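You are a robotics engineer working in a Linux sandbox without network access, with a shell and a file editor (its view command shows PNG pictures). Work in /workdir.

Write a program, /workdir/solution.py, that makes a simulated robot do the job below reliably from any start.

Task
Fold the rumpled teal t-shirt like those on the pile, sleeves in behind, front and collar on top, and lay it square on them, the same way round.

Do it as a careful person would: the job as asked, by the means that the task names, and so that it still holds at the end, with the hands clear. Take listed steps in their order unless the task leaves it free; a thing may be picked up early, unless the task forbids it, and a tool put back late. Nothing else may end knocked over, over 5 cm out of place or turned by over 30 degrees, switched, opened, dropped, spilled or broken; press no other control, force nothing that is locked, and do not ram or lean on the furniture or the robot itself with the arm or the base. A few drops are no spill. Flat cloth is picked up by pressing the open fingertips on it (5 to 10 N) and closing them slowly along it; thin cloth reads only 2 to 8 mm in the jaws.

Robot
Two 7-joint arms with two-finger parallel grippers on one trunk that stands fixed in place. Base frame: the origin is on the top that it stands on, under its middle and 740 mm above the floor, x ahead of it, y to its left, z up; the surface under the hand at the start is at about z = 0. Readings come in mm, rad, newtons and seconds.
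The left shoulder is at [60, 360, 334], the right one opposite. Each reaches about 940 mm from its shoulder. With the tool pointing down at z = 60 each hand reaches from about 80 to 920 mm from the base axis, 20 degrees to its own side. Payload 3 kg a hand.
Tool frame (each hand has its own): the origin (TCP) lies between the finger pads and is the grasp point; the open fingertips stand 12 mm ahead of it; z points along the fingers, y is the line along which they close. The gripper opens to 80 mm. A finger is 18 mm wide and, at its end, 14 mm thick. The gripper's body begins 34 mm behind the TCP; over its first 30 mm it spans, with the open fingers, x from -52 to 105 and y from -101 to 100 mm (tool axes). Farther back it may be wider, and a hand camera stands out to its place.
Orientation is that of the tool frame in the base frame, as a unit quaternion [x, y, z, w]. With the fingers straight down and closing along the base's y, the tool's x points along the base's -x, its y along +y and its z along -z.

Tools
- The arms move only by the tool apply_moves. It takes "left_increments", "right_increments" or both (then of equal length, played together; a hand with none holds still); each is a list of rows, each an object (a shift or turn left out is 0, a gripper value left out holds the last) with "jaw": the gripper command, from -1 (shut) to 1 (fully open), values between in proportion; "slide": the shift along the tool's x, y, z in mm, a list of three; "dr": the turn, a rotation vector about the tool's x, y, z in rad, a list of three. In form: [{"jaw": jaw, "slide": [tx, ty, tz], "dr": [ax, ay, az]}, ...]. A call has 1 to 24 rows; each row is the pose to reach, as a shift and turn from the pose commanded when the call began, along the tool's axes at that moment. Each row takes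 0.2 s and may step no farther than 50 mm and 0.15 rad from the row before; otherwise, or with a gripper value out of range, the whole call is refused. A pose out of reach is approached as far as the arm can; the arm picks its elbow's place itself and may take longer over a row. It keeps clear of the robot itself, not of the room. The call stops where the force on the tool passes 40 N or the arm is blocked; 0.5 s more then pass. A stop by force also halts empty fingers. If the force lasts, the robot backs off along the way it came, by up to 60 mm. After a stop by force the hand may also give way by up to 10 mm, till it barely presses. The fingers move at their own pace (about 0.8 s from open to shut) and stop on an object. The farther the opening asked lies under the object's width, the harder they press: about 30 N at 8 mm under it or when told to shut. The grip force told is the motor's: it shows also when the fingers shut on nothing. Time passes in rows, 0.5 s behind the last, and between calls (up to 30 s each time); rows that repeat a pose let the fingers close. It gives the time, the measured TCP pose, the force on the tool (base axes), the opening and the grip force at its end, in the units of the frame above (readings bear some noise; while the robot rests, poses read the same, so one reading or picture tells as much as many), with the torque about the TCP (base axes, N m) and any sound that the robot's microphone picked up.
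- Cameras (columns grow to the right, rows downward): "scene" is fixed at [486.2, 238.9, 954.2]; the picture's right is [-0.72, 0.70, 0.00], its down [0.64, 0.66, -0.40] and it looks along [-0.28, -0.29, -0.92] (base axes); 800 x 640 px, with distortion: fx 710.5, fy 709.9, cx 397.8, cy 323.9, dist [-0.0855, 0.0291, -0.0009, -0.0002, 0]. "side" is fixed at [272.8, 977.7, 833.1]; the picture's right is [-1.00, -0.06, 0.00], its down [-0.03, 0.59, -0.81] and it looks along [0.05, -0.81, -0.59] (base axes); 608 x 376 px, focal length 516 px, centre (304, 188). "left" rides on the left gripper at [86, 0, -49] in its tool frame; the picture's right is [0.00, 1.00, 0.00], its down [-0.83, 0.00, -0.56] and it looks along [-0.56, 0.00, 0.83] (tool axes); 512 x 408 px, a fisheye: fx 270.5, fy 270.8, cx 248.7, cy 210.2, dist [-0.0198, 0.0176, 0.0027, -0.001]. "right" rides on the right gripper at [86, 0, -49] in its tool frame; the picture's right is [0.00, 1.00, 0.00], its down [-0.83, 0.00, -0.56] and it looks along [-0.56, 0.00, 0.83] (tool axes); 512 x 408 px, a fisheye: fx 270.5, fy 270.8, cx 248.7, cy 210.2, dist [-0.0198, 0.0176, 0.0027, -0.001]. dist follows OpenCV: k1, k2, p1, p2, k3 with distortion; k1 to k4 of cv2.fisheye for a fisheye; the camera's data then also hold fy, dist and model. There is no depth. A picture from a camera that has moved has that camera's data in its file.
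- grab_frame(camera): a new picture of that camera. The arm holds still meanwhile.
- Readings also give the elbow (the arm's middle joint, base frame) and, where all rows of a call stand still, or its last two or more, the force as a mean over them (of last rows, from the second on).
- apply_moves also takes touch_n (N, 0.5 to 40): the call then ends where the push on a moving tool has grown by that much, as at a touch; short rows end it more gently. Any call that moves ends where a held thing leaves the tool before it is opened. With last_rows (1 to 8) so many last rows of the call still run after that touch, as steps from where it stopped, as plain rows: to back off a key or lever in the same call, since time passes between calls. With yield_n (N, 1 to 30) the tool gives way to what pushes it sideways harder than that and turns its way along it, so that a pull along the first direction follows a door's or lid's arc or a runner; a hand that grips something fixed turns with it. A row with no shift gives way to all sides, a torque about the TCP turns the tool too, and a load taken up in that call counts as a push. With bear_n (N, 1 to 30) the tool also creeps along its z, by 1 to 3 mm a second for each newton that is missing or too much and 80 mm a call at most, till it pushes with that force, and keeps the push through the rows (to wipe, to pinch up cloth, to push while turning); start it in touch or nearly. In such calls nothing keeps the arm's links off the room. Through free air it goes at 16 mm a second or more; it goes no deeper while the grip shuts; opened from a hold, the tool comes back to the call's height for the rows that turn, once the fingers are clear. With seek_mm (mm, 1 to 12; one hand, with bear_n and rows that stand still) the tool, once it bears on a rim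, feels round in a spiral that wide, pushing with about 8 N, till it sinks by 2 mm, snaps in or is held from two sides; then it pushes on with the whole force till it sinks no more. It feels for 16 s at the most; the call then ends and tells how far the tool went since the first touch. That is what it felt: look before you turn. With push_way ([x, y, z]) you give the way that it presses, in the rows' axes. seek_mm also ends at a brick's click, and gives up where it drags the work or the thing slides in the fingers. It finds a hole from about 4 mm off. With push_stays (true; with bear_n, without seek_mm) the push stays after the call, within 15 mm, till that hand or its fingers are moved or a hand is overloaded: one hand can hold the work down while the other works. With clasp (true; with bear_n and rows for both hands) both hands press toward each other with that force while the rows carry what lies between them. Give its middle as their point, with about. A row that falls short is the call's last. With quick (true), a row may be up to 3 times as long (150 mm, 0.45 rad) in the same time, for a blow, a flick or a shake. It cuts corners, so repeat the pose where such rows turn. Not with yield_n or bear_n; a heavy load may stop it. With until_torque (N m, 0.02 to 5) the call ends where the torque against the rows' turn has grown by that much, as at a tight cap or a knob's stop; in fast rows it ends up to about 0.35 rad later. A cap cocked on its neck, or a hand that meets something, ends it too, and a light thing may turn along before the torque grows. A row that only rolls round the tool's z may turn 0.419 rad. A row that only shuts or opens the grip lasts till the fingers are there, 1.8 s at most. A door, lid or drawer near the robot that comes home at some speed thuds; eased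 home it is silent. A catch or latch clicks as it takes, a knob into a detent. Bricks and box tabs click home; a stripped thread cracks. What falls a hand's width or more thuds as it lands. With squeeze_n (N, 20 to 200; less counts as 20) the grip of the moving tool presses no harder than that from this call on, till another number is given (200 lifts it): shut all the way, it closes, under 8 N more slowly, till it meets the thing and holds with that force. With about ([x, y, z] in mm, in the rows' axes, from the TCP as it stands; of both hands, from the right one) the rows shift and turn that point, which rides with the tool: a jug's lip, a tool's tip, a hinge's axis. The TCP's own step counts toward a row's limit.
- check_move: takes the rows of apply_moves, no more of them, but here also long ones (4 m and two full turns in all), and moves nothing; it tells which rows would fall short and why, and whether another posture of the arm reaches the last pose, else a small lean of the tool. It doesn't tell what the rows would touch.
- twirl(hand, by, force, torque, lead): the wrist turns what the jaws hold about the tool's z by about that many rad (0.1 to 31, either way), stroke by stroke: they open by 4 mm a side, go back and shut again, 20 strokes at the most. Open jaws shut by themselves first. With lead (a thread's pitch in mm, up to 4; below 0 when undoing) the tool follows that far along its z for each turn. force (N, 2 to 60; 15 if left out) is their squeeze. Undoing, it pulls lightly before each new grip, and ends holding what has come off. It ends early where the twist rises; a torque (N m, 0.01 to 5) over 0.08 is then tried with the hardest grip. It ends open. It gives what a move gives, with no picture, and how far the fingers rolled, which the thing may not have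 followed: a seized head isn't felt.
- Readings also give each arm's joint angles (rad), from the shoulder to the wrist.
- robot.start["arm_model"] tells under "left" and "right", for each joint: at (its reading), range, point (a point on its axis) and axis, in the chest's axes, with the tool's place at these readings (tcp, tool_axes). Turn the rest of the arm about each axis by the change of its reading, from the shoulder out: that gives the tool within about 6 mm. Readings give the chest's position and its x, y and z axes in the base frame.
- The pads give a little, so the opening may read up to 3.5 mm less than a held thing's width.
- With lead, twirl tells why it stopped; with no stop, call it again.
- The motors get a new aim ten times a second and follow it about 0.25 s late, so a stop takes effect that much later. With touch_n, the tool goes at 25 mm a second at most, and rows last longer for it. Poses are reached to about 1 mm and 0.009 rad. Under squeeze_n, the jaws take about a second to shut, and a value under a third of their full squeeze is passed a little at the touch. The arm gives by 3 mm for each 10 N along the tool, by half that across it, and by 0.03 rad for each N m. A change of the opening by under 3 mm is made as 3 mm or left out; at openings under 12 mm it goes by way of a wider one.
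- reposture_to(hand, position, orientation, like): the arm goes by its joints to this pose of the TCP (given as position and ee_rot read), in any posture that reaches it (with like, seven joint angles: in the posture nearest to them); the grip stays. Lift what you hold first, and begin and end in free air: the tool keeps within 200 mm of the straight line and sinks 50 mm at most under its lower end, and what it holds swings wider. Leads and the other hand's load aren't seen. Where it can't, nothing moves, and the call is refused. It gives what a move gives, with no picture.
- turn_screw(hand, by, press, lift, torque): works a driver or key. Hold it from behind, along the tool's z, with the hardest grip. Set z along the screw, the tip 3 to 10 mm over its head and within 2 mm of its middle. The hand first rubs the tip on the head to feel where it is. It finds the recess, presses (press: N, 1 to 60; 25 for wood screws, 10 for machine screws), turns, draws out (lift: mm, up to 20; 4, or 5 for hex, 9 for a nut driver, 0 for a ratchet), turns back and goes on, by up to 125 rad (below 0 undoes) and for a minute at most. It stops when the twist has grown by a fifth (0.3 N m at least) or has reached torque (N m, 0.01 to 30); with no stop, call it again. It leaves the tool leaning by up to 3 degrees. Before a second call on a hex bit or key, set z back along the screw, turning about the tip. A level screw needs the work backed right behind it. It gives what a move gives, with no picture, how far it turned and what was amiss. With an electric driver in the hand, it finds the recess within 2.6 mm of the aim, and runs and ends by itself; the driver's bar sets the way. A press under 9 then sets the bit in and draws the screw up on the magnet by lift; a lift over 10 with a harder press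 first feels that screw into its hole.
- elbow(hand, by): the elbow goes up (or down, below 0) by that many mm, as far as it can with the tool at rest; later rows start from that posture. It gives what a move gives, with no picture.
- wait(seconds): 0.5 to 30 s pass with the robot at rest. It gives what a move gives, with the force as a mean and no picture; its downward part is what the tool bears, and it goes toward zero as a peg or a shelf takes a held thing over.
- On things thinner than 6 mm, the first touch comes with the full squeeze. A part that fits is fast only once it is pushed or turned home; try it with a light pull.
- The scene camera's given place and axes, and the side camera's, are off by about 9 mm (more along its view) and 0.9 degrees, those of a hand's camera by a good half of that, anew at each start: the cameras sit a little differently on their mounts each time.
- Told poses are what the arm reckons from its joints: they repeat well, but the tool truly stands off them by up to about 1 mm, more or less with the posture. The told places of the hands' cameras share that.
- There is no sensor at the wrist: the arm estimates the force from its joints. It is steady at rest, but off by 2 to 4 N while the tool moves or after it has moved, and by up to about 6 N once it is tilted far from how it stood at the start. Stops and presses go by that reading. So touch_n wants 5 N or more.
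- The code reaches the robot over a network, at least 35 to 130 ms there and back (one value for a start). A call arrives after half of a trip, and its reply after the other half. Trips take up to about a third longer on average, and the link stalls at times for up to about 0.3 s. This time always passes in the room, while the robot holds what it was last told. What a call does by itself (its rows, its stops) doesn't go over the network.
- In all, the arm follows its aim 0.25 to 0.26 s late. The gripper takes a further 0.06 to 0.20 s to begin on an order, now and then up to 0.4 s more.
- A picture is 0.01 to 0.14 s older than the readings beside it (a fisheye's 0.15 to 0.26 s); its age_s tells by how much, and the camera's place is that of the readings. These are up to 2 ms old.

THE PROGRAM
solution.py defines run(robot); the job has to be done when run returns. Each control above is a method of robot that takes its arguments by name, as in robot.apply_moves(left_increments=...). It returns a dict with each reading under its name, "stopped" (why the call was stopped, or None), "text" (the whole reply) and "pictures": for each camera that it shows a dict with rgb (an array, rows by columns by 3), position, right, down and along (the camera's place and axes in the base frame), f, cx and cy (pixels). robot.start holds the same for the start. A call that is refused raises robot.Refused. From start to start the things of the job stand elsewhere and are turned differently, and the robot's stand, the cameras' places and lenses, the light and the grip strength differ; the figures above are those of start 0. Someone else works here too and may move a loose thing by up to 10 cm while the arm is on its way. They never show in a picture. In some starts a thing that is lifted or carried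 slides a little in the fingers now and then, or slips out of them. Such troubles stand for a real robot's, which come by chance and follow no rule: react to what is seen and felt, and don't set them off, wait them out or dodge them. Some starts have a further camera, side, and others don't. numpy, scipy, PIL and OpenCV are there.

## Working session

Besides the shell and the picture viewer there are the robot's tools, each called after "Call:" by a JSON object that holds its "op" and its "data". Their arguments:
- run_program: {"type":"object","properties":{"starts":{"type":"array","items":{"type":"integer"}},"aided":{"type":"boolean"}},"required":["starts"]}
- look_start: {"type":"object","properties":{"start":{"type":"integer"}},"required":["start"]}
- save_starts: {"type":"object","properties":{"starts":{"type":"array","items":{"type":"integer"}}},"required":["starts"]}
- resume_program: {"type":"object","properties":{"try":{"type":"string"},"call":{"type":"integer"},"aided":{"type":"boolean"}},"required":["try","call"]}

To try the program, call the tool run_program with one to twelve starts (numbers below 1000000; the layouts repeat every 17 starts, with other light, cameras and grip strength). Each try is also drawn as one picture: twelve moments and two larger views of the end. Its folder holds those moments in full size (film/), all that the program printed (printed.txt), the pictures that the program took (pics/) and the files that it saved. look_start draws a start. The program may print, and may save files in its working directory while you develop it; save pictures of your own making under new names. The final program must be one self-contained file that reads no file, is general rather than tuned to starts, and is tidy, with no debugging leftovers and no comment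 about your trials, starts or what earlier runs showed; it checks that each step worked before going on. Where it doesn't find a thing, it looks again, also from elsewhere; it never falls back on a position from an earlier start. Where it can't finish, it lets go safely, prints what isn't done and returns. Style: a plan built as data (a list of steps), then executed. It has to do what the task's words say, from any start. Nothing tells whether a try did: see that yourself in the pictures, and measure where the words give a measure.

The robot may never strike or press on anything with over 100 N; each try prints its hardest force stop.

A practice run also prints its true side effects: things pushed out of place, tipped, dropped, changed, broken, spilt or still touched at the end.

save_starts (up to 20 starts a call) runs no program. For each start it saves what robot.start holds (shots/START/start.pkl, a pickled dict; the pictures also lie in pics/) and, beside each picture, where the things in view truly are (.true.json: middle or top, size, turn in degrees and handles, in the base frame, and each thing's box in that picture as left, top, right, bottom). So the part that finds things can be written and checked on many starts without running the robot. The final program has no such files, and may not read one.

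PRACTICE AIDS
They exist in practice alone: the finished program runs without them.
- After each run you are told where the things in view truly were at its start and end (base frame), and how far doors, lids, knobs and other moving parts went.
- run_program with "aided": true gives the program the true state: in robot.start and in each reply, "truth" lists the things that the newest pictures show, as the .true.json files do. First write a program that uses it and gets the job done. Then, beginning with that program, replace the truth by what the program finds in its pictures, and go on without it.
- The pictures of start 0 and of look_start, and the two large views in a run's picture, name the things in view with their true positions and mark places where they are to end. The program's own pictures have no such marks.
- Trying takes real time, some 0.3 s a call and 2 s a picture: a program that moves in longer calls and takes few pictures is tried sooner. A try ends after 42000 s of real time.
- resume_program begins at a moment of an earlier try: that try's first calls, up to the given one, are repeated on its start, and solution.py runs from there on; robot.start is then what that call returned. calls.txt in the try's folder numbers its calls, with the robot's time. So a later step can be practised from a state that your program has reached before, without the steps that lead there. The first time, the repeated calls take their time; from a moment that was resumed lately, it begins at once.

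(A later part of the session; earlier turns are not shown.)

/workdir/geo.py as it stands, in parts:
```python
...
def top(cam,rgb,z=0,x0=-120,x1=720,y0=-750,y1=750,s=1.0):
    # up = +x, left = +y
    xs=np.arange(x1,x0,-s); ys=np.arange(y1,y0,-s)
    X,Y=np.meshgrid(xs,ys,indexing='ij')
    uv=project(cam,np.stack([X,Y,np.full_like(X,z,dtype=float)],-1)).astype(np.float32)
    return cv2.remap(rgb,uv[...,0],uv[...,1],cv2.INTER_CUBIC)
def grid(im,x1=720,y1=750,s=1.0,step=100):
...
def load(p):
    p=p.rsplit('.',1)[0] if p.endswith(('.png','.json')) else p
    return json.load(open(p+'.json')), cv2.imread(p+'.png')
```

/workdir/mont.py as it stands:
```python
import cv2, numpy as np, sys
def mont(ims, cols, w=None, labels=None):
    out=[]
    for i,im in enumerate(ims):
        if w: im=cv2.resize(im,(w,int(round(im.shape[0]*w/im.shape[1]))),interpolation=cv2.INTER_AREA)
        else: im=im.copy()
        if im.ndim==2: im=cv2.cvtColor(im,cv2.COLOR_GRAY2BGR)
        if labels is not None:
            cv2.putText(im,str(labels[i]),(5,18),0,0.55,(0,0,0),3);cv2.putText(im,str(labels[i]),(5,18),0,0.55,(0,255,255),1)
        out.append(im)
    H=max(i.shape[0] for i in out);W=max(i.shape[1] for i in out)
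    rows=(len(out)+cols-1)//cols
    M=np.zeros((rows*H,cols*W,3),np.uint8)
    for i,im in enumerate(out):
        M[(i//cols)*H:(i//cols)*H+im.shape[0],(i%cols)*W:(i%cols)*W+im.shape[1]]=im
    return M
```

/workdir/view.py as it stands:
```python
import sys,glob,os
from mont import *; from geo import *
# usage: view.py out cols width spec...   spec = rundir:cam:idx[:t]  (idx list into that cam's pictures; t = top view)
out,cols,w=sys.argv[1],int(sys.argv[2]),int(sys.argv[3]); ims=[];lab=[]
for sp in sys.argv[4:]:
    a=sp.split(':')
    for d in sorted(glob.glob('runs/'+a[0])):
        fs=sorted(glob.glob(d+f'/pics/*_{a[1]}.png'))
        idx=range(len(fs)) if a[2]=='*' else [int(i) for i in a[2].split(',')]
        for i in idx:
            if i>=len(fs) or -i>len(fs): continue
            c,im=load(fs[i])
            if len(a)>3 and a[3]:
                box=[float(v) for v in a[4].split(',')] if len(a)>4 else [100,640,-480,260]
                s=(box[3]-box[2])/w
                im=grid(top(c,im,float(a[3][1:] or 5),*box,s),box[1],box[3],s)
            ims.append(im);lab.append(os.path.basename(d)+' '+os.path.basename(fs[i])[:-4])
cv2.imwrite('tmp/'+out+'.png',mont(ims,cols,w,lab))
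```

View /workdir/tmp/a.png

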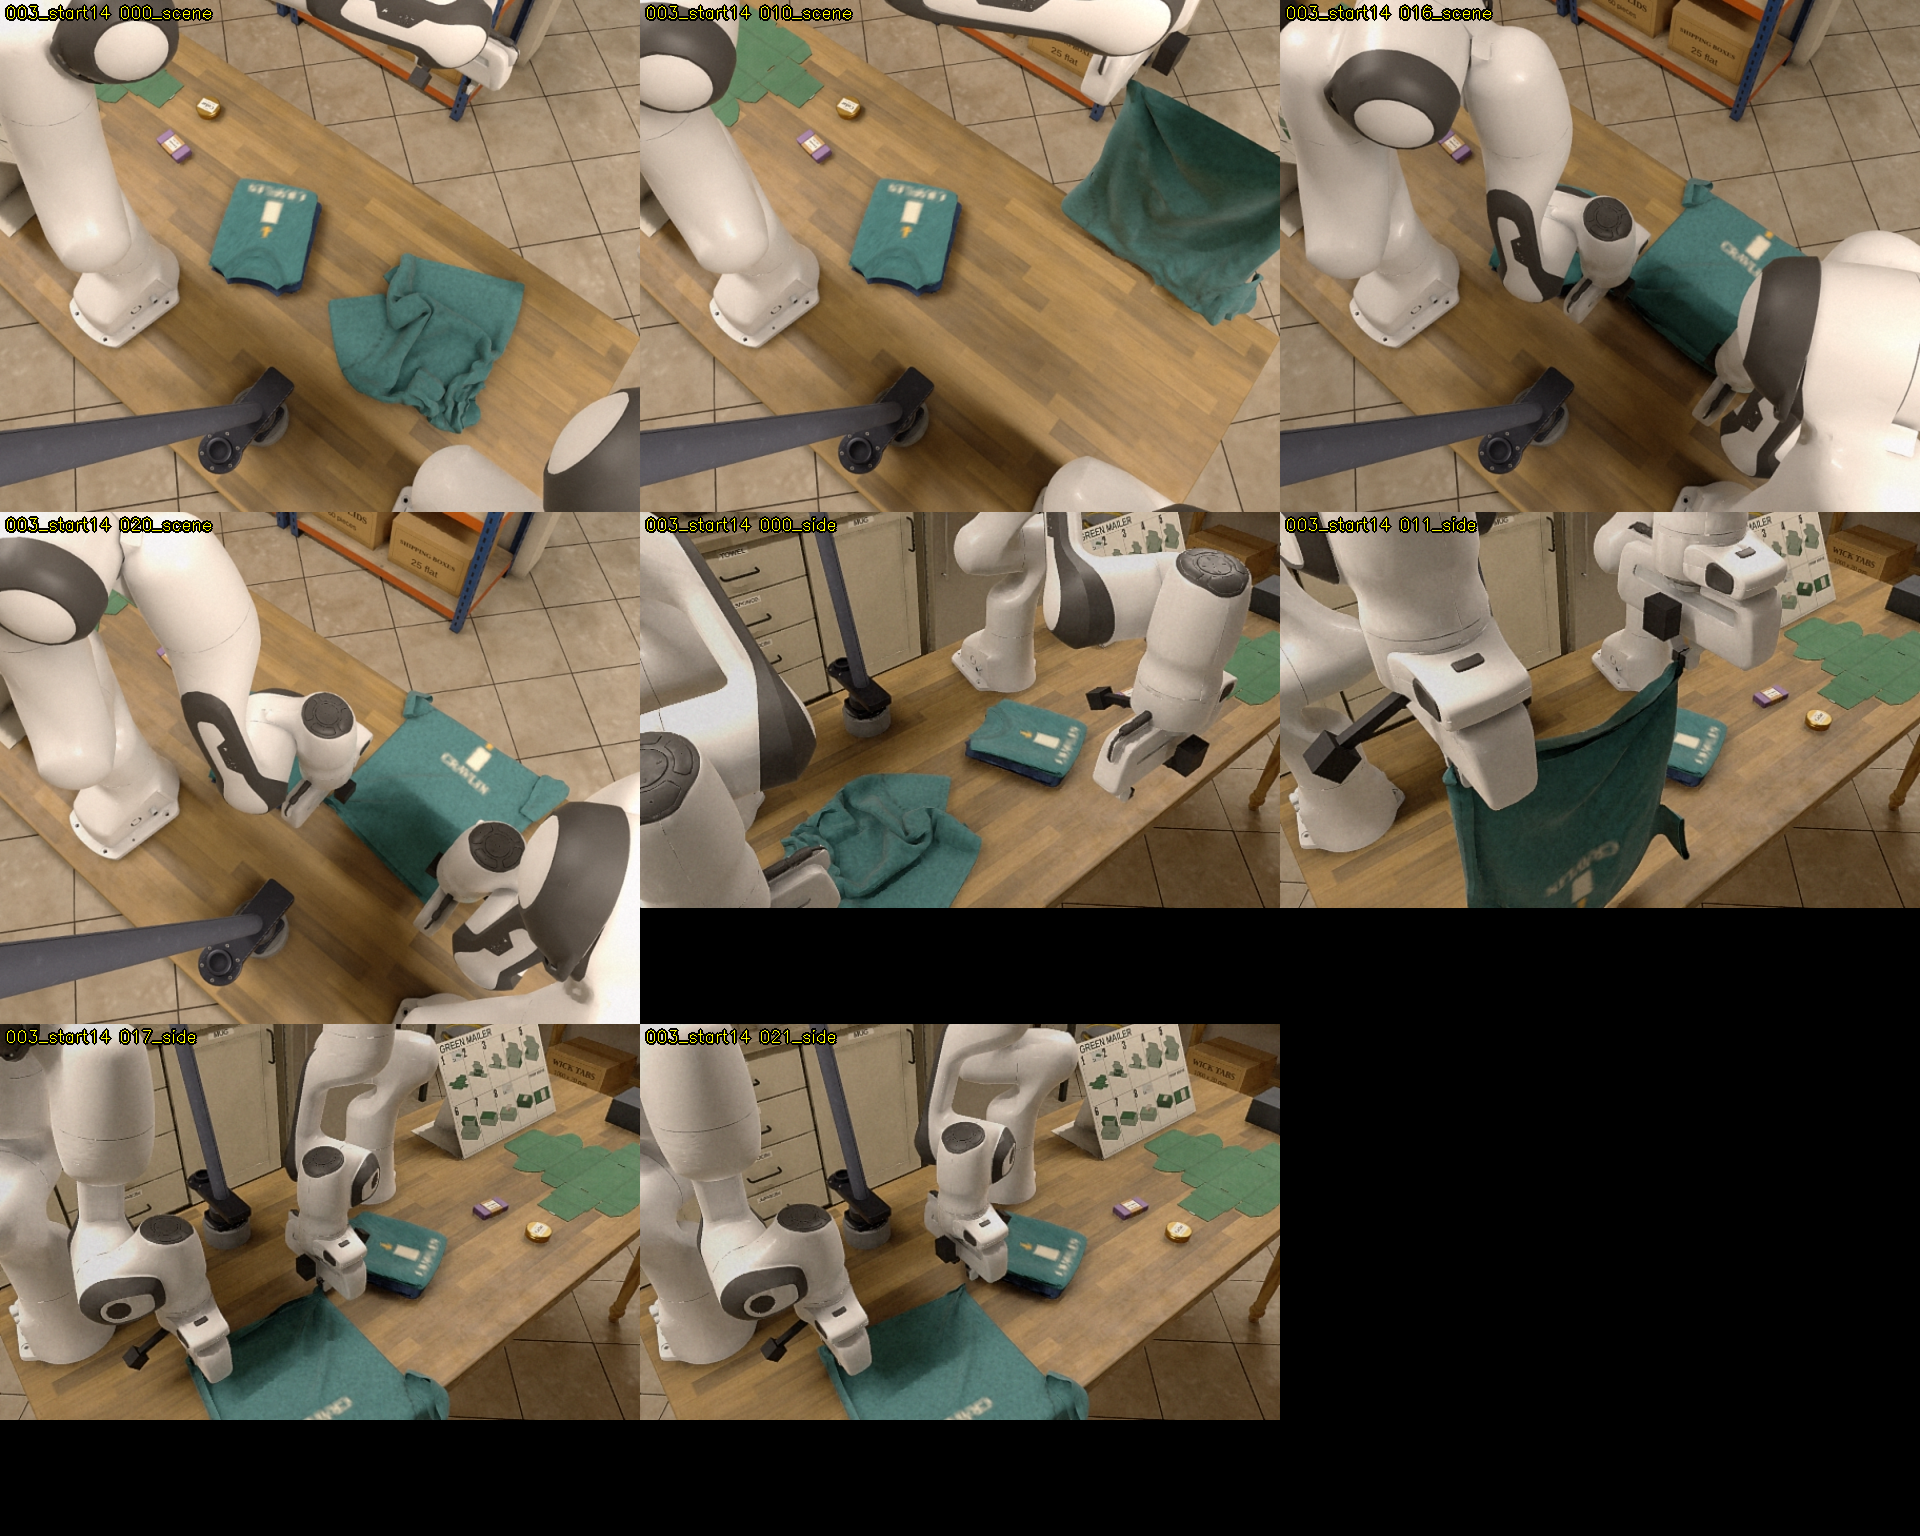

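```bash
cd /workdir
python3 view.py a 2 950 '004_start13:left:3:t3:180,620,-480,40' '004_start13:right:3:t3:180,620,-480,40' '004_start3:left:3:t3:180,620,-360,160' '004_start3:right:3:t3:180,620,-360,160'; grep -A1 tuck1 runs/004_start3/printed.txt | cut -c1-200
```

```text
[39.0 r1145] tuck1 | l [437.0, 108.0, 299.0] F[0.3, -0.2, 0.8] o79.9 | r [437.0, -340.0, 298.0] F[0.3, -2.1, -0.4] o79.5 [-1.4, 0.4, 2.1, 2.3, -0.5, 1.2, -0.6] [-0.2, -0.5, 0.3, 2.6, -0.1, 1.0, -1.5]
   own [[302.0, -337.0, 10.0], [548.0, -286.0, 15.0], [426.0, -14.0, 9.0], [332.0, 18.0, 21.0]] neck [459.0, 62.0, 2.0] open 0.64 top 31.0
```

View /workdir/tmp/a.png

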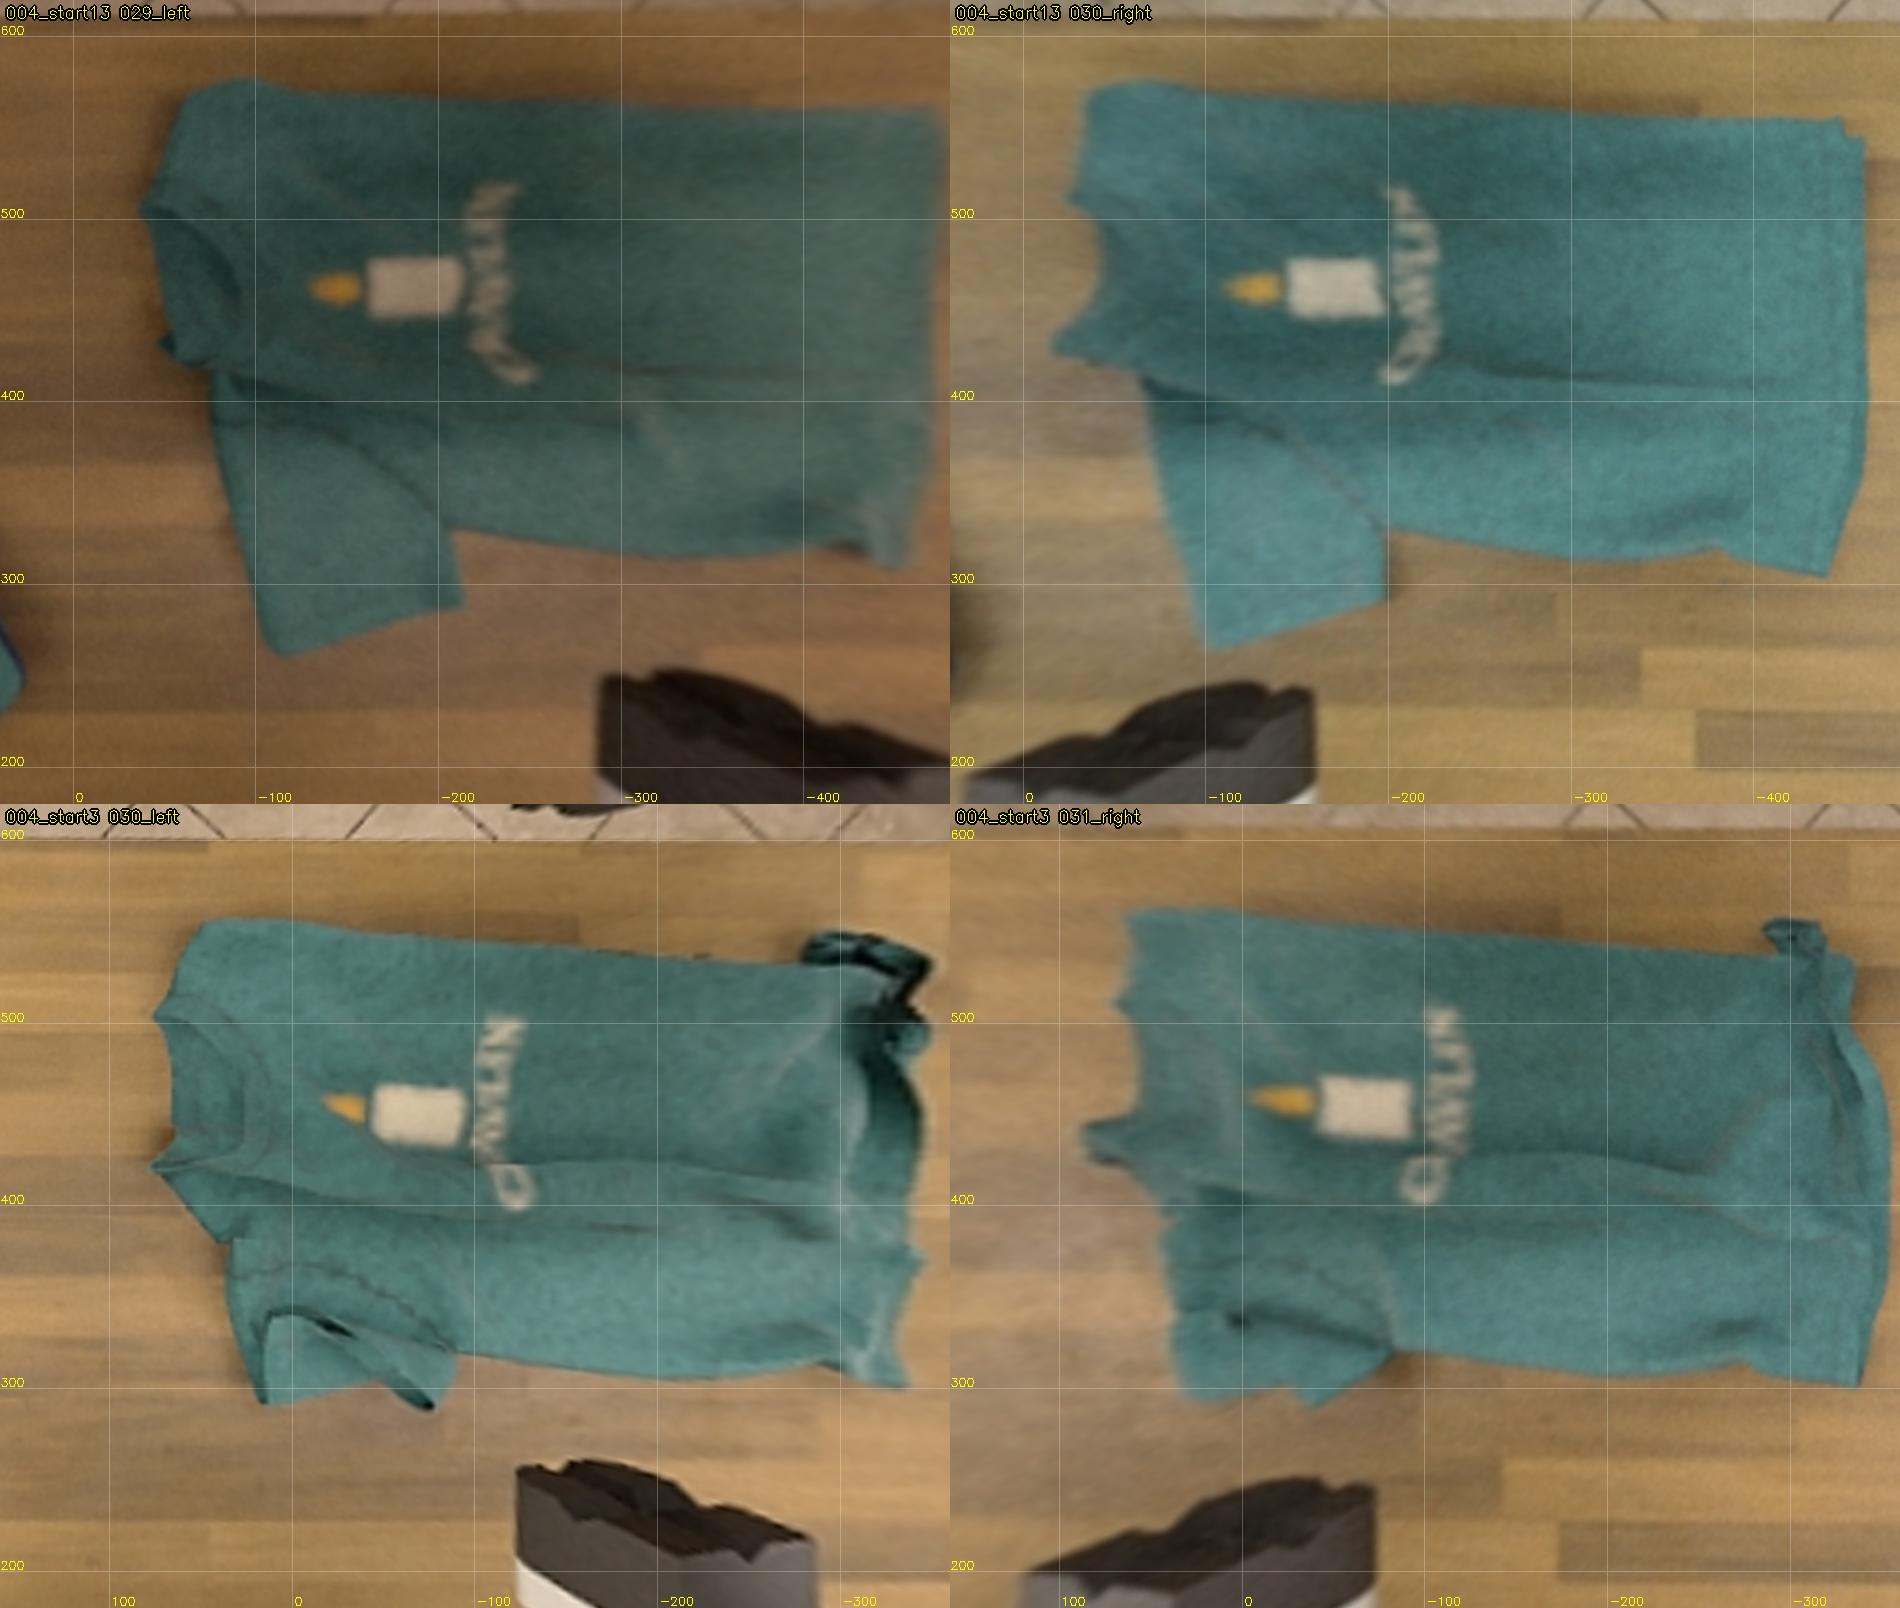

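```bash
cd /workdir && cat fake.py t3.py kin.py
```

```text
"""Kinematic stand-in for the robot: checks row limits, reach and clearances; the cloth is not simulated."""
import pickle,json,glob,sys,numpy as np,importlib.util
from kin import *
class Fake:
    class Refused(Exception): pass
    def __init__(s,k,hook=None):
        s.start=pickle.load(open(f'shots/{k}/start.pkl','rb')); th={}
        for f in glob.glob(f'shots/{k}/pics/*.true.json'):
            for t in json.load(open(f))['things']: th[t['name']]=t
        s.start['truth']=list(th.values()); s.st=dict(s.start); s.hook=hook; s.n=0; s.worst=[]
        s.q={h:np.array(s.st[h+'_joint angles']) for h in ('left','right')}
    def apply_moves(s,**kw):
        s.n+=1; H=[h for h in ('left','right') if h+'_increments' in kw]; n=len(kw[H[0]+'_increments']); assert n<=24
        base={h:(np.array(s.st[h+'_position']),Rot.from_quat(s.st[h+'_ee_rot'])) for h in H}; last=dict(base); w=[0,0,1e9,1e9,1e9]; lim=3 if kw.get('quick') else 1
        for i in range(n):
            for h in H:
                r=kw[h+'_increments'][i]; p=base[h][0]+base[h][1].apply(r['slide']); R=base[h][1]*Rot.from_rotvec(r['dr'])
                assert np.linalg.norm(p-last[h][0])<=50*lim,('step',s.n,i); 
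                rv=(last[h][1].inv()*R).as_rotvec(); assert np.linalg.norm(rv)<=0.15*lim or (np.hypot(*rv[:2])<1e-3 and abs(rv[2])<0.419),('turn',s.n,i)
                last[h]=(p,R); s.q[h],e,a=ik(h,s.q[h],p,R); w[h=='right']=max(w[h=='right'],e+200*a)
                w[4]=min(w[4],(p+R.apply([[x,y,-34] for x in (-30,30) for y in (-100,100)]+[[105,0,-34],[-52,0,-34]]))[:,2].min())
                if 'jaw' in r: s.st[h+'_opening']=max(4.,(r['jaw']+1)*40)
            sp={h:spheres(h,s.q[h]) for h in s.q}; w[2]=min(w[2],gap(sp['left'],sp['right'])[0])
            w[3]=min([w[3]]+[gap(sp[h][sp[h][:,4]>=3],sp[h][sp[h][:,4]==0])[0] for h in sp])
        for h in H: s.st[h+'_position']=list(last[h][0]); s.st[h+'_ee_rot']=list(last[h][1].as_quat()); s.st[h+'_joint angles']=list(s.q[h])
        s.st['t']+=0.2*n+0.6; s.st['text']='t: 0'
        if max(w[:2])>3 or w[2]<15 or w[3]<5 or w[4]<8: s.worst.append((s.n,np.round(w).tolist(),[np.round(s.st[h+'_position']).tolist() for h in H]))
        if s.hook: s.hook(s)
        return dict(s.st)
    def grab_frame(s,camera): return dict(s.st)
from fake import *; import solution as so, io, contextlib
for k in (0,1,2,3,4,5,6,7,9,11,13,14):
    def hook(s):
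        L,R=s.st['left_position'],s.st['right_position']; T=[t for t in s.st['truth'] if t['name']=='teal t-shirt'][0]
        if abs(R[2]-28)<1: T['neck']=[R[0]-137,R[1]+395,0]
    f=Fake(k,hook)
    with contextlib.redirect_stdout(io.StringIO()): so.run(f)
    print(k,round(f.st['t']),f.n,f.worst)
import numpy as np, pickle
from scipy.spatial.transform import Rotation as Rot
S=pickle.load(open('shots/0/start.pkl','rb')); AM=S['arm_model']; CH=np.array([0,0,334.])
def fk(h,q):
    m=AM[h]; R=np.eye(3); t=np.zeros(3); pts=[];ax=[]
    for i in range(7):
        p=R@np.array(m['point'][i])+t; a=R@np.array(m['axis'][i]); a/=np.linalg.norm(a)
        pts.append(p+CH); ax.append(a)
        Q=Rot.from_rotvec(a*(q[i]-m['at'][i])).as_matrix(); R=Q@R; t=Q@(t-p)+p
    return R@np.array(m['tcp'])+t+CH, R@np.array(m['tool_axes']).T, np.array(pts), np.array(ax)
def ik(h,q,p,Rg,pull=0.02,it=25):
    q=np.array(q,float); lo,hi=np.array(AM[h]['range']).T; Rg=Rg.as_matrix()
    for k in range(it):
        t,R,pts,ax=fk(h,q); e=np.r_[(p-t)/1000,0.3*Rot.from_matrix(Rg@R.T).as_rotvec()]
        if k>2 and np.abs(e).max()<2e-4: break
        Jm=np.vstack([np.cross(ax,t-pts).T/1000,0.3*ax.T]); free=np.ones(7,bool)
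        for _ in range(3):
            Jf=Jm*free; Pi=Jf.T@np.linalg.inv(Jf@Jf.T+1e-4*np.eye(6)); dq=Pi@e
            if k<2: dq+=(np.diag(free*1.)-Pi@Jf)@(pull*np.array([0,0,-q[2],0,-q[4],0,0]))
            b=((q+dq>hi)|(q+dq<lo))&free
            if not b.any(): break
            free&=~b
        q=np.clip(q+dq*min(1,0.3/max(np.abs(dq).max(),1e-9)),lo,hi)
    t,R,_,_=fk(h,q)
    return q,np.linalg.norm(p-t),Rot.from_matrix(Rg@R.T).magnitude()
def spheres(h,q):
    t,R,p,ax=fk(h,q); out=[]
    def seg(a,b,r,name,n=5):
        for s in np.linspace(0,1,n): out.append((*(a+(b-a)*s),r,name))
    seg(p[0]*[1,1,0]+[0,0,30],p[0],80,0); seg(p[1]-ax[1]*60,p[1]+ax[1]*60,62,0,3)
    seg(p[0],p[2],65,1); seg(p[3]-ax[3]*50,p[3]+ax[3]*50,58,1,3)
    w=p[4]; d=ax[4]*np.sign(ax[4]@(w-p[3])); seg(w-d*384,w-d*230,58,2,4)
    seg(w-d*230,w+ax[5]*60,45,2,6); seg(w-ax[5]*10,w+ax[5]*70,52,2,3)
    z=R[:,2]; seg(t-z*265,t-z*110,48,3)
    for x in (-25,5):
        seg(t-z*62+R[:,1]*75+R[:,0]*x,t-z*62-R[:,1]*75+R[:,0]*x,28,4,7)
    seg(t-z*110+R[:,0]*30,t-z*52+R[:,0]*90,18,4,4); seg(t,t-z*30,14,5,2)
    return np.array(out)
def gap(a,b):
    d=np.linalg.norm(a[:,None,:3]-b[None,:,:3],axis=2)-a[:,None,3]-b[None,:,3]
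    i,j=np.unravel_index(d.argmin(),d.shape); return d[i,j],int(a[i,4]),int(b[j,4])
def follow(wps,q=None,show=True,step=30):
    """wps: list of (left,right) with each (pos,rot,...)"""
    q=dict(q or dict(left=[0.1,0.1,0,2.0,0,1.0,-1.4],right=[0.1,0.1,0,2.0,0,1.0,-1.4])); H=('left','right')
    cur={h:(fk(h,q[h])[0],Rot.from_matrix(fk(h,q[h])[1])) for h in H}; res=[]
    for w in wps:
        n=max(max(int(np.linalg.norm(w[i][0]-cur[h][0])/step),int((cur[h][1].inv()*w[i][1]).magnitude()/0.15)) for i,h in enumerate(H))+1
        err={h:0 for h in H}; g=(1e9,0,0); own=1e9
        for k in range(1,n+1):
            for i,h in enumerate(H):
                p=cur[h][0]+(w[i][0]-cur[h][0])*k/n; R=cur[h][1]*Rot.from_rotvec((cur[h][1].inv()*w[i][1]).as_rotvec()*k/n)
                q[h],e,a=ik(h,q[h],p,R); err[h]=max(err[h],e+a*200)
            sp={h:spheres(h,q[h]) for h in H}; g=min(g,gap(sp['left'],sp['right']))
            own=min([own]+[gap(sp[h][sp[h][:,4]>=3],sp[h][sp[h][:,4]==0])[0] for h in H])
        cur={h:(w[i][0],w[i][1]) for i,h in enumerate(H)}; res.append((err['left'],err['right'],g[0],own))
        if show: print(np.round(w[0][0]),np.round(w[1][0]),'err %.0f %.0f gap %.0f (%d,%d) own %.0f'%(err['left'],err['right'],*g,own),np.round(q['left'],1),np.round(q['right'],1))
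    return q,np.array(res)
```

```bash
cd /workdir && cat > tmp/p.py <<'E'
import sys; sys.path.insert(0,'.')
from geo import *; from mont import *
ims=[]
for k in range(17):
    c,im=load(f'shots/{k}/pics/000_scene.png'); t=top(c,im,0,0,700,-700,600,3.0)
    ims.append(grid(t,700,600,3.0))
cv2.imwrite('tmp/a.png',mont(ims,4,None,list(range(17))))
E
python3 tmp/p.py
```

```text
(no output)
```

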